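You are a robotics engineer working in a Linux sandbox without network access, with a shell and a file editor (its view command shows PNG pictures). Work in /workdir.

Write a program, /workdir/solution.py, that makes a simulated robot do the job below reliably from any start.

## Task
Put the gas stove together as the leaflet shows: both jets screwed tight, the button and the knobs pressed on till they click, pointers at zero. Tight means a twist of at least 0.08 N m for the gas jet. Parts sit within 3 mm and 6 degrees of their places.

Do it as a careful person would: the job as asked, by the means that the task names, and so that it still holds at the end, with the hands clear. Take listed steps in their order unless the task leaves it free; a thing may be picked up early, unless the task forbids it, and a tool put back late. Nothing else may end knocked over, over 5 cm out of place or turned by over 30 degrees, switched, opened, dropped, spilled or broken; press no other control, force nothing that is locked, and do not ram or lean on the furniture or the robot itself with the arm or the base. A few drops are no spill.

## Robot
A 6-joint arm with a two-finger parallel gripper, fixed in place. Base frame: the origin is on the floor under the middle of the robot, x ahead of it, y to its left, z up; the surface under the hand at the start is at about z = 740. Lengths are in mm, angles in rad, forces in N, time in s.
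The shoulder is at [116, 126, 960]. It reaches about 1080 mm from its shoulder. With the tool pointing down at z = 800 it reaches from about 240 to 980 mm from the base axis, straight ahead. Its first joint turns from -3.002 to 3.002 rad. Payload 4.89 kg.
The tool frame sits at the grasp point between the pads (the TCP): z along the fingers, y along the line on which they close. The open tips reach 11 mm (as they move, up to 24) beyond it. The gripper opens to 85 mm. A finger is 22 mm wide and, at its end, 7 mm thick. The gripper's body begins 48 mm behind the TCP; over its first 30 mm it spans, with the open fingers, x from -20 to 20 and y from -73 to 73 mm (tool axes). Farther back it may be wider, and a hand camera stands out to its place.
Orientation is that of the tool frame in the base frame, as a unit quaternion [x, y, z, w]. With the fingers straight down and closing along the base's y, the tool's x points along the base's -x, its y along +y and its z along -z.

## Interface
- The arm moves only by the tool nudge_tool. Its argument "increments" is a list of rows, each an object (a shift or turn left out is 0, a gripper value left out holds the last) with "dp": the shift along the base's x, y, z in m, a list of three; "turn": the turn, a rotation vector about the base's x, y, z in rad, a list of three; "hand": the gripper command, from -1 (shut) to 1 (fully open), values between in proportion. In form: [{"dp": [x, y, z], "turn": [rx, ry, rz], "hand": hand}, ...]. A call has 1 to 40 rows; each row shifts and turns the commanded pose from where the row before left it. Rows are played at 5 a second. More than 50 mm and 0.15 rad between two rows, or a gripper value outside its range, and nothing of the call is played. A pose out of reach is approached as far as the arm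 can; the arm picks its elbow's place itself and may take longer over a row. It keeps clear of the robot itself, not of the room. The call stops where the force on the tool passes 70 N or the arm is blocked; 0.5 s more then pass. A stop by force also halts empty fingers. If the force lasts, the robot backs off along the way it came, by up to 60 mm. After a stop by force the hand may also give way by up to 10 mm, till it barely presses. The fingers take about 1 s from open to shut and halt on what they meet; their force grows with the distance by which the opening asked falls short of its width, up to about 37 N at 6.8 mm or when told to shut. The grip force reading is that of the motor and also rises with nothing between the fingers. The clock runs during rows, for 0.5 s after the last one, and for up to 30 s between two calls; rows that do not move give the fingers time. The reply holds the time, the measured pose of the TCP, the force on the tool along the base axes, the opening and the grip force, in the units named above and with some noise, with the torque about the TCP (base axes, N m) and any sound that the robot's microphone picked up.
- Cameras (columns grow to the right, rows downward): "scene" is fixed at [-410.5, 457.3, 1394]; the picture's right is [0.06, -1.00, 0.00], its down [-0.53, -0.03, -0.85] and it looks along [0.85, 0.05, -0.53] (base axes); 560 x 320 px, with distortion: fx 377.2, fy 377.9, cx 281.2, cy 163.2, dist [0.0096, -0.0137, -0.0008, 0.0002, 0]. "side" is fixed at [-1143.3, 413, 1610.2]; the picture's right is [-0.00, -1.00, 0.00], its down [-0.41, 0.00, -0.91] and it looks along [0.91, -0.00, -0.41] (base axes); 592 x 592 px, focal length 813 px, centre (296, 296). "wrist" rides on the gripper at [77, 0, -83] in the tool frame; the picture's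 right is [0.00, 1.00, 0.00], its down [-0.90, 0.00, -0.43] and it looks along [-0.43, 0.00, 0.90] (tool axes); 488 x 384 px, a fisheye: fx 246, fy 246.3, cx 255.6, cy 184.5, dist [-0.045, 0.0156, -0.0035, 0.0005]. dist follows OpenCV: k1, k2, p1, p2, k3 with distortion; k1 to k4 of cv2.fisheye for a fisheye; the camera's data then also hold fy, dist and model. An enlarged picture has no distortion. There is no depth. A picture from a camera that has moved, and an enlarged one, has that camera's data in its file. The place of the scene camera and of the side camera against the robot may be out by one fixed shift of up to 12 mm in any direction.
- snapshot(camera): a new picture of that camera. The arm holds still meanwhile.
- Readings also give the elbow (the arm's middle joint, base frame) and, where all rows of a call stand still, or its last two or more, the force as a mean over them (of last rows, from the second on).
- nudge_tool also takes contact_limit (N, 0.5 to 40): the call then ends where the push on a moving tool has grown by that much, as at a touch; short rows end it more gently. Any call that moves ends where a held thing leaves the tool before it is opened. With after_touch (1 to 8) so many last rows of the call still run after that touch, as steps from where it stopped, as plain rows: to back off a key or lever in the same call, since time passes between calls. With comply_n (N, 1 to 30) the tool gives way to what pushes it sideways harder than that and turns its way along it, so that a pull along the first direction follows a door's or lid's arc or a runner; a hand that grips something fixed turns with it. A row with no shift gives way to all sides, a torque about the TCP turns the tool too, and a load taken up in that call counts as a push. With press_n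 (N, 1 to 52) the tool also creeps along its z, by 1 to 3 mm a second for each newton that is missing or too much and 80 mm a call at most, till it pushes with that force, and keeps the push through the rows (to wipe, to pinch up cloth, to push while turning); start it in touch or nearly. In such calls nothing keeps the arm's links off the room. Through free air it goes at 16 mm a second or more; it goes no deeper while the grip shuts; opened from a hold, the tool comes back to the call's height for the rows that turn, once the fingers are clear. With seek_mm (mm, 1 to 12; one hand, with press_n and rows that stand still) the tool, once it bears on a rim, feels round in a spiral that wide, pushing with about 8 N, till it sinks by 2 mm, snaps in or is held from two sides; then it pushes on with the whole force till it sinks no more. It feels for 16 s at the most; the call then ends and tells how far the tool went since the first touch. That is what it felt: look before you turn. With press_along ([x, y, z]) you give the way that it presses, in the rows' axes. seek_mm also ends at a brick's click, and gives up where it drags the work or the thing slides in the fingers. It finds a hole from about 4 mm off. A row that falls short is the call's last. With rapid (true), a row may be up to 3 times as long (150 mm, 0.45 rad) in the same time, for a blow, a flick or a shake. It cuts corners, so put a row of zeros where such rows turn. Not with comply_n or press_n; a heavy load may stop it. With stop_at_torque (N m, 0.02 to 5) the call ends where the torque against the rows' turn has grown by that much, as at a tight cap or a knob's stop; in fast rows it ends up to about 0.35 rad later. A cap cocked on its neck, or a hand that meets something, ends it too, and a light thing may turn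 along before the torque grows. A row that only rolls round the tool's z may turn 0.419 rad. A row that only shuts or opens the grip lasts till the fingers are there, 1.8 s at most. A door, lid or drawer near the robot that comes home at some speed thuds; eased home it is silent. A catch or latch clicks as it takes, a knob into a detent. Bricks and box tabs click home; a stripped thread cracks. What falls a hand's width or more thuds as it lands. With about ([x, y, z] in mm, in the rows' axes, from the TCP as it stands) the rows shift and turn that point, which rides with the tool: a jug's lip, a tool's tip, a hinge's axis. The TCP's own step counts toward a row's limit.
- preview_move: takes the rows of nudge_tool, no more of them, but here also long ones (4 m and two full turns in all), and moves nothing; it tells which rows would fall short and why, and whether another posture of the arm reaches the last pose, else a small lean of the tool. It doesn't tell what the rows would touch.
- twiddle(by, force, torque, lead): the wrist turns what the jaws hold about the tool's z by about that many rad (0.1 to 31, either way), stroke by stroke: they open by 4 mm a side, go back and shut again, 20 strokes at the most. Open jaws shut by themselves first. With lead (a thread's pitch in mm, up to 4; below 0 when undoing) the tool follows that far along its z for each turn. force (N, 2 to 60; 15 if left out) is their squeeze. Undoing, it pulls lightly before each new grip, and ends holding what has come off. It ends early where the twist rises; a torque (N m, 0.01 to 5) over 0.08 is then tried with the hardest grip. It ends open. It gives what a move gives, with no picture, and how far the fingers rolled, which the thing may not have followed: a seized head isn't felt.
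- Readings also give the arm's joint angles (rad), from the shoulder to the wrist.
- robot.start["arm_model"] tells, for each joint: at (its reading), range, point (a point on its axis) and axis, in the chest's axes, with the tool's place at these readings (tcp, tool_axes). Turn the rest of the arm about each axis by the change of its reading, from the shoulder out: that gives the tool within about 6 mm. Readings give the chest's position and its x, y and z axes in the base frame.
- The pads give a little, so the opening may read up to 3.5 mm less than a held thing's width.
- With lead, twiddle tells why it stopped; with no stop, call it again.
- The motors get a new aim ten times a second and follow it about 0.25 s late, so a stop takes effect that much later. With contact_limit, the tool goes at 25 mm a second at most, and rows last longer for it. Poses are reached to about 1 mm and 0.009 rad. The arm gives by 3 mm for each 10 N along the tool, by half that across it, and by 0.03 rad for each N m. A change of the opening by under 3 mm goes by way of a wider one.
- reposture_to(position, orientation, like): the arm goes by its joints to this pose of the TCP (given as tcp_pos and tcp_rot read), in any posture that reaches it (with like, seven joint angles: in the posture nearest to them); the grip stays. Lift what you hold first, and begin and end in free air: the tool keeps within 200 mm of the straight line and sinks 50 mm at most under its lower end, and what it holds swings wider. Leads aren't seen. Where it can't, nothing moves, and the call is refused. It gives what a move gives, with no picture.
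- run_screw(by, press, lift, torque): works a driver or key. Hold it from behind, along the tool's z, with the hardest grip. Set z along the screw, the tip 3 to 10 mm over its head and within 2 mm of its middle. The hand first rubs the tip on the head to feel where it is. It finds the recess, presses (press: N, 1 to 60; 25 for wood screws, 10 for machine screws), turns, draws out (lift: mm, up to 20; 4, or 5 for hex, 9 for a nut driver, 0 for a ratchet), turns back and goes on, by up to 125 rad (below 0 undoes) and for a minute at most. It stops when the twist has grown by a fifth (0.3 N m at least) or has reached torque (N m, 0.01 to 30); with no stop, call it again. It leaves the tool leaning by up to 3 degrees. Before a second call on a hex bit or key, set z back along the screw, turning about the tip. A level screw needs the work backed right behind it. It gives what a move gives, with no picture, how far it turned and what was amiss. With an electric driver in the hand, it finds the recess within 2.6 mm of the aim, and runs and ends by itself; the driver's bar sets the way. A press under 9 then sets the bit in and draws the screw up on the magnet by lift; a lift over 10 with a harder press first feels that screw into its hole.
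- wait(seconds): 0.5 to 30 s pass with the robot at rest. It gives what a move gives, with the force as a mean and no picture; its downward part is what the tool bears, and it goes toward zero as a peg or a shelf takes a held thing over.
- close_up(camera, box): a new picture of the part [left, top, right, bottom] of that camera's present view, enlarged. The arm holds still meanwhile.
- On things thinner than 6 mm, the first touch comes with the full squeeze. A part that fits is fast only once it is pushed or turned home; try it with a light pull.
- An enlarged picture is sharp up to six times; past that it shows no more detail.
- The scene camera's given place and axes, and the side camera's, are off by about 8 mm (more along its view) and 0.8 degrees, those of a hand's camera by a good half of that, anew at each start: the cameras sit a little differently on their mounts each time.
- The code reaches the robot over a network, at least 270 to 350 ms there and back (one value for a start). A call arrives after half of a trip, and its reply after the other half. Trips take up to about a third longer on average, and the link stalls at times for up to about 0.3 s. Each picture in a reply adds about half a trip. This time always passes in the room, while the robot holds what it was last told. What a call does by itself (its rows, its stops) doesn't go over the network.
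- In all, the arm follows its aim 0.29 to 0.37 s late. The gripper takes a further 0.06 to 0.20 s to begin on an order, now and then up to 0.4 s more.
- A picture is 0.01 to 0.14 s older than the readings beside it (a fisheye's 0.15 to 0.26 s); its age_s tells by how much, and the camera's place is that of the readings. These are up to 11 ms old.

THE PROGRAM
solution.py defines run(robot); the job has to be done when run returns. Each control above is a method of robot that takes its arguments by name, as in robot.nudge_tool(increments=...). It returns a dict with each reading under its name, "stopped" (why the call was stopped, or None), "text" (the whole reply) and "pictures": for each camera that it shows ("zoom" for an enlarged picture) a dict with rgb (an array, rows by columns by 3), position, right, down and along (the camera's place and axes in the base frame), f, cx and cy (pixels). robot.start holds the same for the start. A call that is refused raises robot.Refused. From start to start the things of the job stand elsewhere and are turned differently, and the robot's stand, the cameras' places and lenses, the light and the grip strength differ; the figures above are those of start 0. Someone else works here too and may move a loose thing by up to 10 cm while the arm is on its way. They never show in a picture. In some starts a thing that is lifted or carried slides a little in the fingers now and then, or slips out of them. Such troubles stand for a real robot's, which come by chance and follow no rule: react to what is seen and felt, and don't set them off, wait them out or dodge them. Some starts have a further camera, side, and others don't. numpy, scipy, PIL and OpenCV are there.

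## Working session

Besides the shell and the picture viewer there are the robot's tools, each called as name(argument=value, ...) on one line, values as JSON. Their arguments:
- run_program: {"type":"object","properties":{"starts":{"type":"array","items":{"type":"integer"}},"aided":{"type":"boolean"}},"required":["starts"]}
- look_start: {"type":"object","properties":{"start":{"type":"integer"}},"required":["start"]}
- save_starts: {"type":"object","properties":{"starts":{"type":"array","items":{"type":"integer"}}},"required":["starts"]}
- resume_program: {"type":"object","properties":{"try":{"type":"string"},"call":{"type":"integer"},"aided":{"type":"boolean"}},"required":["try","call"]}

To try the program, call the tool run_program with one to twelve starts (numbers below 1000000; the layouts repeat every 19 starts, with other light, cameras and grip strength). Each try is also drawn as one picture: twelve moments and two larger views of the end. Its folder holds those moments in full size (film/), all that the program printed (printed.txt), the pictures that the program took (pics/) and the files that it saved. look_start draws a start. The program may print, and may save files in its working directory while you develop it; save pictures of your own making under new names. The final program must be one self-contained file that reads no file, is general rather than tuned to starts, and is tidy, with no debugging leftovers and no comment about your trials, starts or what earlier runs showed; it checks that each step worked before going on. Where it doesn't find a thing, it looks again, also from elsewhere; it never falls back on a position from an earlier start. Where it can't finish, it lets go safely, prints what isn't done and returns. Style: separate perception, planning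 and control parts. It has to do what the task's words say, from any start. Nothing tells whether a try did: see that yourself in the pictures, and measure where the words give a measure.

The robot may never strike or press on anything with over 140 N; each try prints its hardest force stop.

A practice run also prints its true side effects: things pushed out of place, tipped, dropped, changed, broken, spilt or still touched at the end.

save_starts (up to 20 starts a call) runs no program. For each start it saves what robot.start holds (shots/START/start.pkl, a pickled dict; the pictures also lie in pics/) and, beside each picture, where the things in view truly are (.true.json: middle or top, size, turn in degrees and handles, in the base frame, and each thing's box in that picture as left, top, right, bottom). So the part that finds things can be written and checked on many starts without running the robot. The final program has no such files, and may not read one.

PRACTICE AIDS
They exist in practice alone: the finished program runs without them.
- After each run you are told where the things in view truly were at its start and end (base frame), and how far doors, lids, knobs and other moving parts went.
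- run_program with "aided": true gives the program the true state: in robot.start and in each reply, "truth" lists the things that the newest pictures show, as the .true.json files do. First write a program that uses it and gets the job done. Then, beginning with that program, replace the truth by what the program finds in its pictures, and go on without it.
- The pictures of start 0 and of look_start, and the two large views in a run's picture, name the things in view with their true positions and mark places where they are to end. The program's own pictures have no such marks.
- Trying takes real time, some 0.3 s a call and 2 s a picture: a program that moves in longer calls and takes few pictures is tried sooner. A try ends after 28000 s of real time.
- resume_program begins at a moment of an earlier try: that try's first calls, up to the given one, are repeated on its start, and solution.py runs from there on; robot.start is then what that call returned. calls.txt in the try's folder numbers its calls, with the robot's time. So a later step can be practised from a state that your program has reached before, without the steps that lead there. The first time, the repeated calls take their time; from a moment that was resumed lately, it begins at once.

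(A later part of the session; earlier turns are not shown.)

View /workdir/pics/a.png

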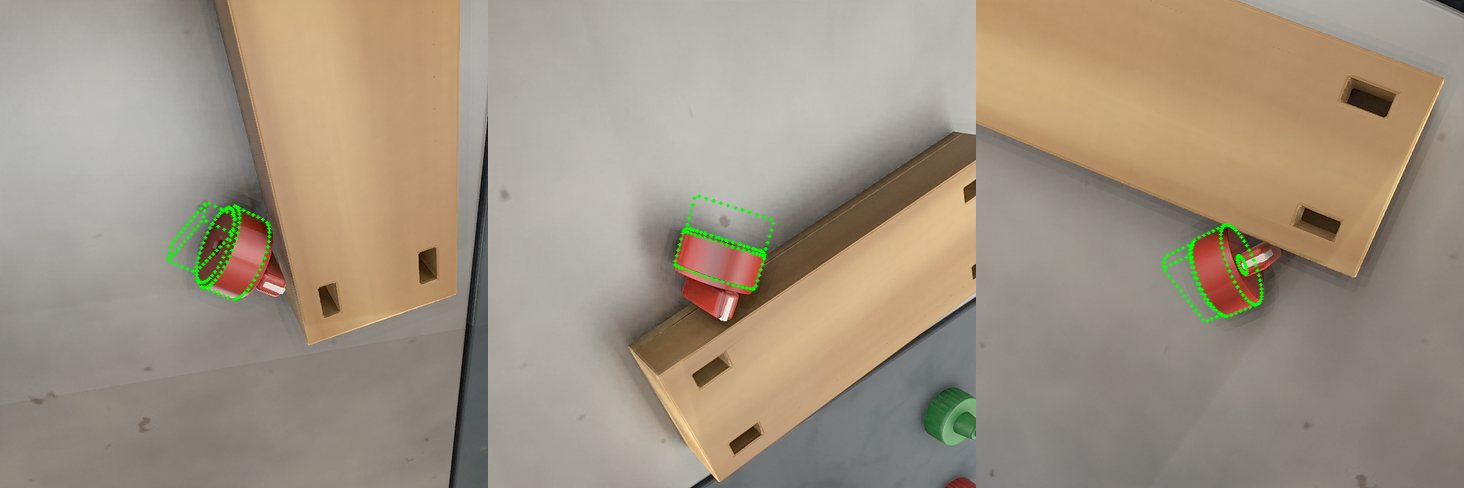

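```bash
cd /workdir; wc -l src/*.py; cat src/p0_head.py src/p5_plan.py
```

```text
    64 src/p0_head.py
    88 src/p1_shapes.py
   105 src/p2_kit.py
    51 src/p2b_solid.py
   177 src/p3_view.py
   411 src/p4_find.py
   133 src/p4b_fallen.py
   449 src/p5_plan.py
   132 src/p6_ctrl.py
   494 src/p7_job.py
  2104 total
"""Puts the gas stove together in the order of its leaflet.

Lengths are in mm and angles in rad. A pose is a 4 x 4 matrix in the frame of the arm's readings.
The file has four parts: what is known of the kit, perception, planning and control.
"""
from collections import Counter, namedtuple
from dataclasses import dataclass, field, replace
from functools import cached_property, lru_cache
from itertools import combinations, product

import cv2
import numpy as np
from scipy.linalg import block_diag
from scipy.optimize import least_squares
from scipy.spatial import cKDTree
from scipy.spatial.transform import Rotation

cv2.setNumThreads(1)

UP = np.array([0.0, 0.0, 1.0])


def turn(x=0.0, y=0.0, z=0.0):
    """The pose that turns by a rotation vector."""
    pose = np.eye(4)
    pose[:3, :3] = Rotation.from_rotvec([x, y, z]).as_matrix()
    return pose


def shift(x=0.0, y=0.0, z=0.0):
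    pose = np.eye(4)
    pose[:3, 3] = x, y, z
    return pose


def inverse(pose):
    return np.linalg.inv(pose)


def apply(pose, points):
    return np.asarray(points, float) @ pose[:3, :3].T + pose[:3, 3]


def rotvec(pose):
    return Rotation.from_matrix(pose[:3, :3]).as_rotvec()


def yaw_of(pose):
    return np.arctan2(pose[1, 0] - pose[0, 1], pose[0, 0] + pose[1, 1])


def tilt_of(pose):
    return np.arccos(np.clip(pose[2, 2], -1, 1))


def wrap(angle):
    return (angle + np.pi) % (2 * np.pi) - np.pi


def unit(vectors):
    return vectors / np.maximum(np.linalg.norm(vectors, axis=-1, keepdims=True), 1e-9)


DOWN = turn(y=np.pi)    # fingers down; the hand's camera then looks ahead along +x


# ======================================================================================
# Planning
# ======================================================================================

OPEN = 85
SPARE = 6           # gap between each open finger and the part
HOVER = 80          # height over a grip from which the part is looked at
RETREAT = 35        # how far the fingers are drawn back from a part that they let go
ROLL_LIMIT = 2.95
LEAN_LIMIT = 1.15
CAMERA = np.array([77, 0, -83])     # the hand's camera in the tool's frame


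def raised(pose, height):
    return shift(z=height) @ pose


def tip_reach(opening):
    """How far the fingertips stand beyond the TCP."""
    return np.interp(opening, [0, 16, 30, 44, 58, 70, 85], [24, 24.2, 23.6, 22, 19.4, 16.4, 11.1])


@lru_cache(maxsize=None)
def hand_balls(opening):
    """Balls (x, y, z, radius) that cover the hand in the tool's frame."""
    tip, half = tip_reach(opening), opening / 2
    finger = [(x, half + 6, tip - up, 7) for x in (-6, 6) for up in (7, 20)]
    finger += [(0, half + 17, tip - 45, 17), (0, half / 2 + 40, -55, 17), (0, half / 2 + 40, -82, 17),
               (0, 20, -70, 22)]
    body = [(0, 0, z, 41) for z in (-125, -175, -225, -265)] + [(-42, 0, -95, 20), (83, 0, -96, 21)]
    return np.array(finger + [(x, -y, z, radius) for x, y, z, radius in finger] + body)


def finger_corners(width):
    """The corners of the fingertips, shut on that width and opened."""
    return np.array([(x, side * (width / 2 + out), tip_reach(width))
                     for x, side, out in product((-11, 11), (-1, 1), (0, 7 + SPARE))])


def part_balls(kind, pose):
    """Balls on the edges of a part at that pose."""
    points = apply(pose, SOLIDS[kind].shape[::3 if kind in BARS else 8, :3])
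    return np.c_[points, np.zeros(len(points))]


def fouls(kind, held, width):
    """Whether the hand would meet the part elsewhere than between its pads."""
    x, y, z = apply(held, SOLIDS[kind].shape[:, :3]).T
    at_fingers = (abs(x) < 12) & (abs(y) > width / 2 + 2) & (abs(y) < width / 2 + SPARE + 10) & (z < tip_reach(width))
    return (at_fingers | ((abs(x) < 25) & (abs(y) < 75) & (z < -40))).any()


def is_at(kind, pose, home):
    """Whether a part at that pose sits in its home."""
    miss = inverse(home) @ pose
    if kind in BARS:    # it may lean aside in its sockets until the other bar crosses it
        feet = np.outer((-1, 1), (kind.half_length, 0, 0))
        return np.linalg.norm(apply(miss, feet) - feet, axis=1).max() < 4 and tilt_of(miss) < 0.14
    return np.linalg.norm(kind.middle(miss) - kind.height / 2 * UP) < 2.8 and tilt_of(miss) < 0.09


def grip_on(kind, yaw, along, across, lean):
    """The tool's pose in a part's frame."""
    tips = max(kind.tips, kind.floor + 11 * abs(np.sin(lean)))
    return turn(z=yaw) @ shift(along, across, tips) @ turn(x=-kind.cant * np.sign(across)) \
        @ DOWN @ turn(y=lean) @ shift(z=-tip_reach(kind.width))


def aimed(place, target, yaw, ahead=0.15):
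    """The tool's pose with the camera at place that has target a little ahead of the fingers' direction."""
    sight = turn(z=yaw)[:3, :3] @ [np.sin(ahead), 0, -np.cos(ahead)]
    wanted = unit(target - place)
    tilt = unit(np.cross(sight, wanted)) * np.arccos(np.clip(sight @ wanted, -1, 1))
    return shift(*place) @ turn(*tilt) @ turn(z=yaw) @ DOWN @ shift(*-CAMERA)


# spare: reach left over; room: how much farther the upper arm may lean back before it nears the robot's body;
# swing and roll: the first and the last joint; balls cover the wrist.
Posture = namedtuple("Posture", "spare room swing roll balls")
Grasp = namedtuple("Grasp", "tool width")


class Reach:
    """The arm's kinematics, with the elbow up."""

    def __init__(self, start):
        model = start["arm_model"]
        points, axes = np.array(model["point"]) + start["chest position"], np.array(model["axis"])
        tcp = np.array(model["tcp"]) + start["chest position"]

        def off_axis(point, joint):
            return np.linalg.norm(np.cross(point - points[joint], axes[joint]))

        self.base = points[0]
        self.upper, self.lower = off_axis(points[3], 1), off_axis(points[4], 3)
        self.hand = off_axis(tcp, 5)
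        wrist = tcp - self.hand * axes[6]
        self.aside, self.link = (wrist - self.base) @ axes[1], off_axis(wrist, 4)

    def solve(self, tool):
        along, ahead = tool[:3, 2], -tool[:3, 0]
        wrist = tool[:3, 3] - self.hand * along
        x, y, _ = wrist - self.base
        swing = np.arctan2(y, x) - np.arcsin(min(1, self.aside / np.hypot(x, y)))
        left = np.array([-np.sin(swing), np.cos(swing), 0])
        link = unit(np.cross(along, left))
        joint = wrist - self.link * link
        span = np.linalg.norm(joint - self.aside * left - self.base)
        bend = np.arccos(min(1, (self.upper ** 2 + span ** 2 - self.lower ** 2) / (2 * self.upper * span)))
        lean_back = np.arcsin((joint - self.base)[2] / span) + bend - np.pi / 2
        room = min(np.interp(swing, [0.15, 0.45, 1.2, 1.75, 2.1], [0.5, 0.24, 0.22, 0.09, -0.06]) - lean_back,
                   (np.hypot(x, y) - np.interp(wrist[2], [1060, 1160], [285, 225])) / 400)
        return Posture(spare=self.upper + self.lower - span, room=room,
                       swing=swing, roll=np.arctan2(np.cross(link, ahead) @ along, link @ ahead),
                       balls=np.c_[joint - np.outer([-15, 65, 145], left), [52, 48, 57]])

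    def yaw_for(self, point, roll):
        """The yaw of the tool that puts its last joint at roll over that point."""
        return self.solve(shift(*point) @ DOWN).swing - roll

    def within(self, tool, spare=20):
        """The pose, moved towards or away from the base until the arm can hold it."""
        out = unit((tool[:3, 3] - self.base) * [1, 1, 0])
        for _ in range(60):
            posture = self.solve(tool)
            if posture.spare >= spare and posture.room >= 0:
                break
            tool = shift(*out * (5 if posture.room < 0 else -5)) @ tool
        return tool

    def between(self, start, goal):
        """A function from 0..1 to the poses on the way, and the way's length and angle."""
        yaws = [yaw_of(pose @ DOWN) for pose in (start, goal)]
        leans = [rotvec(pose @ DOWN @ turn(z=-yaw)) for pose, yaw in zip((start, goal), yaws)]
        first, last = self.solve(start), self.solve(goal)
        spin = wrap(last.swing - first.swing) - (last.roll - first.roll)
        spin += wrap(yaws[1] - yaws[0] - spin)
        way, tilt = goal[:3, 3] - start[:3, 3], leans[1] - leans[0]

        def pose(share):
            return shift(*start[:3, 3] + share * way) @ turn(*leans[0] + share * tilt) \
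                @ turn(z=yaws[0] + share * spin) @ DOWN
        return pose, np.linalg.norm(way), abs(spin) + np.linalg.norm(tilt)


def block(pose, half, radius, height):
    """An obstacle: an upright box with round corners whose top is that high over the pose."""
    return np.r_[pose[:2, 3], yaw_of(pose), half, radius, pose[2, 3] + height]


def part_blocks(part):
    if tilt_of(part.pose) < 0.09:
        return [block(part.pose, (part.kind.half_length, 0), part.kind.radius, part.kind.height)]
    return [block(shift(*ball[:3]), (0, 0), 4, 0) for ball in part_balls(part.kind, part.pose)]


def hollow_dish_blocks(pose):
    rim = [block(pose @ turn(z=np.pi * k / 8) @ shift(52.5), (2.5, 10), 0, DISH.height) for k in range(16)]
    return rim + [block(pose, (0, 0), DISH.radius, 3)]


def distances(blocks, points):
    """From each point to the nearest block."""
    x, y, yaw, half_x, half_y, radius, top = np.array(blocks).T
    dx, dy = points[..., :1] - x, points[..., 1:2] - y
    along = abs(dx * np.cos(yaw) + dy * np.sin(yaw)) - half_x
    across = abs(dy * np.cos(yaw) - dx * np.sin(yaw)) - half_y
    beside = np.hypot(np.maximum(along, 0), np.maximum(across, 0)) - radius
    beside += np.minimum(np.maximum(along, across), 0)
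    above = points[..., 2:] - top
    outside = np.hypot(np.maximum(beside, 0), np.maximum(above, 0))
    return (outside + np.minimum(np.maximum(beside, above), 0)).min(-1)


def cheapest(choices, further_cost):
    """Of costs and choices, the choice that is cheapest with its further cost; None if there is none."""
    least, best = np.inf, None
    for cost, choice in sorted(choices, key=lambda entry: entry[0])[:40]:
        if cost < least:
            cost += further_cost(choice)
            least, best = (cost, choice) if cost < least else (least, best)
    return best


@dataclass
class World:
    """What is known of the scene, and the choices that depend on it."""
    reach: Reach
    table: np.ndarray = None        # on the table under the stove, x away from the robot
    stove: np.ndarray = None
    leaflet: tuple = None
    rims: list = field(default_factory=list)
    racks: list = field(default_factory=list)
    loose: list = field(default_factory=list)
    seated: list = field(default_factory=list)      # kinds and places on the stove
    failed: list = field(default_factory=list)      # grasps that did not work in the present step

    def home(self, kind, place):
        return self.stove @ place @ shift(z=kind.seat)

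    def note_racks(self):
        racks = [block(part.pose, (95, 30), 0, 22) for part in self.loose if part.kind in BARS]
        self.racks = racks + [old for old in self.racks if all(np.hypot(*(old - new)[:2]) > 15 for new in racks)]

    def stove_block(self):
        return block(self.stove @ STOVE_MIDDLE, STOVE_HALF, 0, 0)

    def leaflet_blocks(self):
        if self.leaflet is None:
            return []
        frame, half, run = self.leaflet
        return [block(frame @ shift(y=run * height + 40), (half, 40), 0, height + 10) for height in range(0, 310, 20)]

    def blocks(self, but=None, without=None):
        """All obstacles, leaving out those whose middle is under the pose but, and the part without."""
        blocks = [one for part in self.loose if part is not without for one in part_blocks(part)]
        for kind, place in self.seated:
            home = self.home(kind, place)
            blocks += hollow_dish_blocks(home) if kind is DISH else part_blocks(Part(kind, home))
        blocks += [block(self.stove @ at, (9.3, 6.3), 0, 12) for at in SOCKETS]
        blocks += [block(self.stove @ at, (0, 0), 11, 24) for at in (LEFT, RIGHT)]
        blocks += [block(self.stove @ at, (0, 0), 7, 16) for at in SPINDLES]
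        blocks = [one for one in blocks if but is None or np.linalg.norm(one[:2] - but[:2, 3]) > 6]
        blocks += [block(self.table, (2000, 2000), 0, 0), self.stove_block()]
        return blocks + self.racks + self.leaflet_blocks()

    def inside_rims(self, points, rims=slice(None)):
        return np.min([limit - points @ normal for normal, limit in self.rims[rims]] + [0 * points[..., 0] + 999], 0)

    def is_free(self, points):
        """Whether a loose part could stand at those points of the table."""
        free = (distances([self.stove_block()], points) > 4) & (self.inside_rims(points) > -20)
        if self.leaflet is not None:
            across, behind, _ = np.moveaxis(apply(inverse(self.leaflet[0]), points), -1, 0)
            free &= (behind < -4) | (abs(across) > self.leaflet[1] + 0.25 * behind)
        return free

    def is_vacant(self, points):
        return distances(self.blocks(), points) > 0

    def cover(self, level, kind):
        """The obstacles over that level that hide a part of that kind, or might be taken for it."""
        return [one for one in self.blocks() if one[-1] > level[2, 3] + 1
                and not (SOLIDS[kind].colour == "dark" and any(one is rack for rack in self.racks))]

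    def odd_spots(self, views, kind, first, first_views):
        """Marks and places where a part of that kind may have fallen since the world first was seen."""
        table = Plan(self.table @ shift(-50, 0, 8), (430, 700), 2)
        stove = Plan(self.stove @ STOVE_MIDDLE @ shift(z=8), STOVE_HALF - 4, 2)
        return [spot for plan, level in ((table, self.table), (stove, self.stove))
                for spot in find_odd_spots((views, self.cover(level, kind)), (first_views, first.cover(level, kind)),
                                           plan, self.inside_rims(plan.points()) > 3, kind)]

    def resting_places(self, kind, spot, reach):
        """Places near the spot where the middle of a fallen part could lie."""
        grain = grain_of(kind)
        around = lattice(reach, grain, *np.eye(3)[:2])
        around = around[np.linalg.norm(around, axis=1) <= reach] + spot * [1, 1, 0]
        blocks = [one for one in self.blocks() if distances([one], np.r_[spot[:2], 0]) < reach + kind.size]
        levels = self.table[2, 3] + np.arange(3, STOVE_HEIGHT + 110, grain)
        places = np.vstack([around + level * UP for level in levels])
        gaps = distances(blocks, places)
        places = places[(gaps < kind.size / 2 + 2) & (gaps > (-30 if kind in BARS else 0))]
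        others = [*self.loose, *(Part(one, self.home(one, place)) for one, place in self.seated)]
        for other in others:
            if other.kind in BARS:
                places = places[np.linalg.norm(places - other.middle, axis=1) > 15]
        return places

    def landings(self, part, last):
        """Poses near which a part may have come down that was last held at that pose."""
        homes = [self.home(part.kind, place) for place in (LEFT, RIGHT)]
        leads = [(15, last)] + [(np.linalg.norm((pose - last)[:2, 3]), pose) for pose in (part.pose, *homes)]
        return [pose for gap, pose in sorted(leads, key=lambda lead: lead[0]) if gap < 150]

    def levelled(self, part):
        """The pose of a part that seems to stand upright, without its small errors."""
        x, y, z = part.middle - part.kind.height / 2 * UP
        z = next((level[2, 3] for level in (self.table, self.stove) if abs(level[2, 3] - z) < 2.5), z)
        return shift(x, y, z) @ turn(z=yaw_of(part.pose))

    def over(self, kind, home, held):
        """The tool's pose that holds a part over its home."""
        return self.reach.within(home @ shift(z=kind.lead + 30) @ inverse(held), 0)

    def balls(self, tool, opening, load=None):
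        balls = hand_balls(opening) if load is None else np.r_[hand_balls(opening), load]
        return np.r_[np.c_[apply(tool, balls[:, :3]), balls[:, 3]], self.reach.solve(tool).balls]

    def overhang(self, balls):
        """How near each ball comes to what may stand beyond the table's two ends."""
        return self.inside_rims(balls[:, :3], slice(0, 3, 2)) - balls[:, 3]

    def cost(self, tool, opening, blocks, lift):
        """How awkward it is to work at that pose and to rise by lift from it."""
        low, high = self.reach.solve(tool), self.reach.solve(raised(tool, lift))
        spare, roll = min(low.spare, high.spare), low.roll
        if spare < 8 or high.room < 0 or abs(roll) > ROLL_LIMIT or tilt_of(tool @ DOWN) > LEAN_LIMIT:
            return np.inf
        balls = self.balls(tool, opening)
        gaps = np.r_[distances(blocks, balls[:, :3]) - balls[:, 3], self.overhang(balls).min()]
        margins = np.r_[np.where(balls[:, 3] < 10, 8, 18), 18]
        return (np.maximum(0, margins - gaps) ** 2).sum() + 3 * max(0, 20 - spare) + roll ** 2

    def seating(self, kind, held, home, roll=None):
        """The cost and the turn about its axis with which the held part best goes to its home."""
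        blocks, choices = self.blocks(but=home), []
        for yaw in 2 * np.pi * np.arange(kind.stances) / kind.stances:
            tool = home @ turn(z=yaw) @ inverse(held)
            cost = self.cost(tool, kind.width + 2 * SPARE, blocks, kind.lead + 40)
            if roll is not None:
                cost += 30 * (self.reach.solve(tool).roll - roll) ** 2
            choices.append((cost, yaw))
        return min(choices)

    def hidden(self, point, radius, camera, blocks):
        """Whether something stands between a camera and what lies within radius of the point."""
        shares = np.linspace(0.1, 0.6, 6)
        return any(distances(blocks, point + np.outer(shares, camera - point)) < radius * (1 - shares))

    def lookout(self, target, distance, towards, tool):
        """A pose of the tool from which the camera sees the target from about that direction."""
        blocks, roll = self.blocks(but=shift(*target)), self.reach.solve(tool).roll
        sides = [slope * outward(np.array(k * np.pi / 6)) + UP for slope in (0.3, 0.6, 0.9) for k in range(12)]
        choices = []
        for side, twist in product([towards, UP, *sides], np.arange(-2.4, 2.5, 0.8)):
            place = target + distance * unit(side)
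            pose = aimed(place, target, self.reach.yaw_for(place, twist), 0.25)
            cost = self.cost(pose, OPEN, blocks, 0) + 200 * np.linalg.norm(unit(side) - unit(towards))
            cost += 60 * self.hidden(target, 8, place, blocks) + 30 * tilt_of(pose @ DOWN) + 4 * abs(twist - roll)
            choices.append((cost, pose))
        return self.reach.within(min(choices, key=lambda choice: choice[0])[1], 8)

    def grasp(self, part, home, tool):
        """The best grasp on a part that stands upright, or None if it is out of reach."""
        kind, blocks = part.kind, self.blocks(but=part.pose, without=part)
        roll, top = self.reach.solve(tool).roll, apply(part.pose, kind.height * UP)
        choices = []
        for (yaw, along, across), lean in product(kind.grips, np.arange(-6, 7) * 0.08):
            pose = part.pose @ grip_on(kind, yaw, along, across, lean)
            cost = self.cost(pose, kind.width + 2 * SPARE, blocks, 115 if kind in BARS else HOVER)
            if cost < np.inf:
                cost += (1500 if kind is JET else 400) * abs(lean) + abs(along) / 2 + 25 * (along > 0)
                cost += 60 * self.hidden(top, kind.radius, apply(raised(pose, HOVER), CAMERA), blocks)
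                cost += self.dislike(pose)
                choices.append((cost + 2 * abs(self.reach.solve(pose).roll - roll), pose))
        return cheapest([(cost, Grasp(pose, kind.width)) for cost, pose in choices],
                        lambda grasp: self.seating(kind, inverse(grasp.tool) @ part.pose, home)[0])

    def rescue(self, part):
        """The best grasp with which to stand a fallen part up, or None if it is out of reach."""
        kind, blocks = part.kind, self.blocks(without=part)
        offsets = np.array(list(product(np.arange(-9, 9.1, 1.5), [0], np.arange(1, 7))))
        bites = np.minimum(11 - abs(offsets[:, 0]), offsets[:, 2]) - 0.1 * abs(offsets[:, 0])
        choices = []
        for (frame, width), lean in product(SOLIDS[kind].holds, np.arange(-7, 8) * 0.15):
            hold = part.pose @ frame
            if abs(hold[2, 1]) > 0.7:
                continue
            hold[:3, 0] = unit(np.cross(UP, hold[:3, 1]))
            hold[:3, 2] = np.cross(hold[:3, 0], hold[:3, 1])
            pose = hold @ turn(y=lean) @ shift(z=-tip_reach(width))
            gaps = distances(blocks, apply(pose, finger_corners(width) + offsets[:, None])).min(1)
            worth = bites - 3 * np.maximum(0, 1 - gaps)
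            pose = pose @ shift(*offsets[worth.argmax()])
            held = inverse(pose) @ part.pose
            if not fouls(kind, held, width):
                last_lean = tilt_of(inverse(held) @ DOWN)
                cost = self.cost(pose, width + 2 * SPARE, blocks, 60) + 12 * (6 - worth.max()) ** 2
                cost += 80 * (tilt_of(pose @ DOWN) + last_lean) + 300 * max(0, last_lean - 0.8)
                choices.append((cost + self.dislike(pose), Grasp(pose, width)))
        return cheapest(choices, lambda grasp: self.standing(kind, inverse(grasp.tool) @ part.pose, grasp.width)[0])

    def dislike(self, tool):
        return 150 * sum(np.linalg.norm(rotvec(inverse(tool) @ old)) < 0.7 for old in self.failed)

    def standing(self, kind, held, width):
        """The cost and the tool's pose with which the held part is set on the table, as upright as can be."""
        blocks, grip, choices = self.blocks(), inverse(held), []
        for cost, pose in self.bar_rests() if kind in BARS else self.rests(kind, grip):
            part_low = apply(pose, SOLIDS[kind].shape[:, :3])[:, 2].min()
            low = min(part_low, apply(pose @ grip, finger_corners(width))[:, 2].min())
            tool = raised(pose @ grip, self.table[2, 3] - low)
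            choices.append((cost + 10 * (part_low - low) + self.cost(tool, width + 2 * SPARE, blocks, 60), tool))
        return min(choices, key=lambda choice: choice[0])

    def rests(self, kind, grip):
        """Costs and poses on a free spot that leave a part tilted no more than the hand's lean calls for."""
        spot, lean, axis = self.free_spot(kind), tilt_of(grip @ DOWN), unit(np.cross(grip[:3, 2], -UP))
        return [(500 * (lean - limit), spot @ turn(z=yaw) @ turn(*(lean - limit) * axis))
                for limit in {min(lean, limit) for limit in (0.6, 0.75, 0.9, 1.05)} for yaw in np.arange(12) * np.pi / 6]

    def bar_rests(self):
        """Costs and poses of a bar that leans against the stove's front or ends, or else lies on a free spot."""
        foot, (length, depth) = self.stove @ STOVE_MIDDLE @ shift(z=-STOVE_HEIGHT), STOVE_HALF + 13
        sides = [turn(z=np.pi) @ shift(x, depth) for x in (-90, -45, 0, 45, 90)]
        sides += [turn(z=yaw) @ shift(0, length) for yaw in (-np.pi / 2, np.pi / 2)]
        others = [one for part in self.loose for one in part_blocks(part)] + self.racks + self.leaflet_blocks()
        rests = []
        for side in sides:
            poses = [foot @ side @ turn(x=0.1) @ turn(z=yaw) for yaw in (0, np.pi)]
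            regrip = min(self.cost(pose @ grip_on(LOWER_BAR, 0, 0, 0, 0), 18, self.blocks(), 115) for pose in poses)
            room = distances(others, part_balls(LOWER_BAR, poses[0])[:, :3]).min(initial=99) if others else 99
            rests += [(regrip + 2 * max(0, 25 - room) ** 2, pose) for pose in poses if room > 6]
        spot = self.free_spot(LOWER_BAR)
        return rests + [(500, spot @ turn(z=yaw) @ turn(x=roll) @ shift(z=-LOWER_BAR.height / 2))
                        for yaw in np.arange(6) * np.pi / 3 for roll in (-np.pi / 2, np.pi / 2)]

    def free_spot(self, kind):
        """A roomy place on the table, in easy reach."""
        points = apply(self.table, lattice(400, 20, *np.eye(3)[:2]))
        blocks = [one for one in self.blocks() if one[-1] > self.table[2, 3] + 1]
        room = np.minimum(distances(blocks, points), self.inside_rims(points) - 40)
        away = np.linalg.norm((points - self.reach.base)[:, :2], axis=1)
        return shift(*points[np.argmax(np.minimum(room, kind.size / 2 + 65) - abs(away - 520) / 10)])

    def is_clear(self, tool, opening, load=None, margin=15):
        balls = self.balls(tool, opening, load)
        return (distances(self.blocks(), balls[:, :3]) - balls[:, 3]).min() > margin

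    def route(self, start, goal, opening, load=None):
        """Waypoints that lead over all obstacles: up, across and down."""
        def poses(a, b):
            pose, length, angle = self.reach.between(a, b)
            return [pose(share) for share in np.linspace(0, 1, int(2 + length / 20 + angle / 0.15))]

        def overhang(tool):
            return min(0, self.overhang(self.balls(tool, opening, load)).min() - 10)

        def inwards(pose):
            return shift(*120 * unit((self.table - pose)[:3, 3] * [1, 1, 0])) @ pose

        def round_the_robot(a, b, depth=3):
            tightest = min(poses(a, b), key=lambda pose: self.reach.solve(pose).room)
            if depth == 0 or self.reach.solve(tightest).room > -0.02:
                return [b]
            via = self.reach.within(tightest, 8)
            return round_the_robot(a, via, depth - 1) + round_the_robot(via, b, depth - 1)

        for level in max(start[2, 3], goal[2, 3]) + np.arange(0, 300, 15):
            way = [self.reach.within(raised(pose, level - pose[2, 3]), 8) for pose in (start, goal)]
            if min(map(overhang, poses(*way))) < min(map(overhang, way)) - 3:
                way[1:1] = map(inwards, way)
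            way[1:] = [pose for a, b in zip(way, way[1:]) for pose in round_the_robot(a, b)]
            if all(self.is_clear(pose, opening, load) for a, b in zip(way, way[1:]) for pose in poses(a, b)):
                break
        return way + [goal]
```

```bash
cd /workdir; cat src/p6_ctrl.py
```

```text
# ======================================================================================
# Control
# ======================================================================================

TABLE_GUESS = 740
TRIES = 5
GIVE = 0.3          # mm that the arm gives along the tool for each N


class Setback(Exception):
    """A step did not work and may be tried again."""


class Arm:
    """Moves the arm. Rows build on the commanded pose, so that is kept as aim."""

    def __init__(self, robot):
        self.robot, self.reach = robot, Reach(robot.start)
        self.sounds = []
        self.read(robot.start)
        self.aim, self.opening = self.pose, OPEN

    def read(self, reply):
        self.reply, self.width = reply, reply["width"]
        self.stop = reply.get("stopped") or ("out of reach" if "out of reach" in reply.get("text", "") else "")
        self.force = np.array(reply["wrist_force"], float)
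        self.pose = shift(*reply["tcp_pos"])
        self.pose[:3, :3] = Rotation.from_quat(reply["tcp_rot"]).as_matrix()
        if reply.get("heard"):
            self.sounds.append(str(reply["heard"]))

    def has_heard_click(self):
        return any("snap" in sound or "click" in sound for sound in self.sounds)

    def play(self, poses, opening=None, **options):
        """Goes through the poses, one for each row. Tells whether all were played."""
        for first in range(0, len(poses), 40):
            batch = poses[first:first + 40]
            rows = [dict(dp=list((after - before)[:3, 3] / 1000), turn=list(rotvec(after @ inverse(before))))
                    for before, after in zip([self.aim, *batch], batch)]
            if opening is not None:
                self.opening = min(opening, OPEN)
                rows[0]["hand"] = self.opening / (OPEN / 2) - 1
            self.read(self.robot.nudge_tool(increments=rows, **options))
            self.aim = self.pose if self.stop else batch[-1]
            if "left the tool" in self.stop:
                raise Setback("the part has slipped out of the fingers")
            if self.stop:
                return False
        return True

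    def stretch(self, start, goal, step):
        """Poses from start to goal that set off and arrive gently."""
        pose, length, angle = self.reach.between(start, goal)
        count = int(np.ceil(max(length / step, angle / 0.14) - 1e-3))
        if count == 0:
            return []
        speeds = np.minimum(np.minimum(np.arange(count + 2), np.arange(count + 2)[::-1]) + 0.5, 2)
        return [pose(share) for share in np.cumsum(speeds) / speeds.sum()]

    def move(self, *goals, step=47, opening=None, settle=False):
        """Moves through free air. Where the arm cannot follow, it goes back the way it came."""
        start = self.aim
        poses = [pose for a, b in zip([start, *goals], goals) for pose in self.stretch(a, b, step)]
        if not self.play(poses + [goals[-1]] * (3 if settle else 1), opening):
            reason = self.stop
            if "reach" in reason and poses:
                reached = np.argmin([np.abs((pose - self.pose) * [300, 300, 300, 1]).sum() for pose in poses])
                back = [start, *poses][:max(1, reached)][::-1]
                self.play(self.stretch(self.aim, back[0], 20) + back)
            raise Setback("a move ended early: " + reason)
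        if settle and np.linalg.norm((self.pose - self.aim)[:3, 3]) > 2:
            self.play([self.aim] * 2)

    def align(self):
        """Makes up for what the arm has missed of its aim. A part of each miss is chance, and is left."""
        goal = self.aim
        for allowed in (0.7, 1.3, 1.3):
            miss = inverse(goal) @ self.pose
            if np.linalg.norm(np.r_[miss[:3, 3], 80 * rotvec(miss)]) < allowed:
                return
            self.aim = self.reach.between(goal, self.pose)[0](0.7)
            self.play([goal] * 3)

    def feel(self, goal, limit, step):
        """Goes straight to the goal, or until something pushes back. Tells how much of the way is left."""
        pose, length, _ = self.reach.between(self.aim, goal)
        self.play([pose(share) for share in np.linspace(0, 1, 1 + int(np.ceil(length / step)))[1:]], contact_limit=limit)
        return np.linalg.norm((goal - self.aim)[:3, 3])

    def press(self, force, poses=None, **options):
        """Pushes straight down, standing still or while going through the poses."""
        self.play(poses or [self.aim] * 7, press_n=force, press_along=[0, 0, -1], **options)
        self.aim = raised(self.pose, -GIVE * max(0, self.force[2]))

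    def ease(self):
        """Takes the push off what the tool rests on."""
        if self.force[2] > 2:
            self.play([raised(self.aim, GIVE * (self.force[2] - 1))])

    def grip(self, opening):
        self.play([self.aim], opening)

    def twiddle(self, **options):
        self.read(self.robot.twiddle(**options))
        self.aim = self.pose


class Eye:
    """The hand's camera."""

    def __init__(self, robot, arm):
        self.robot, self.arm = robot, arm
        self.lens = robot.start["pictures"]["wrist"]
        self.mount = inverse(arm.pose) @ View(self.lens).pose
        self.error, self.bias = np.eye(4), np.zeros(3)

    def view(self, picture):
        return View(picture, self.error, self.bias)

    def whole(self):
        return self.view(self.robot.snapshot(camera="wrist")["pictures"]["wrist"])

    def close(self, point, size):
        """An enlarged picture of about size mm round that point."""
        lens = View(self.lens, inverse(View(self.lens).pose) @ self.arm.pose @ self.mount @ self.error)
        side = np.clip(lens.focal[0] * size / np.linalg.norm(point - lens.place), 82, 260)
        corner = np.clip(lens.project(point) - side / 2, 0, lens.size - side)
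        box = [int(value) for value in (*corner, *corner + side)]
        return self.view(self.robot.close_up(camera="wrist", box=box)["pictures"]["zoom"])
```

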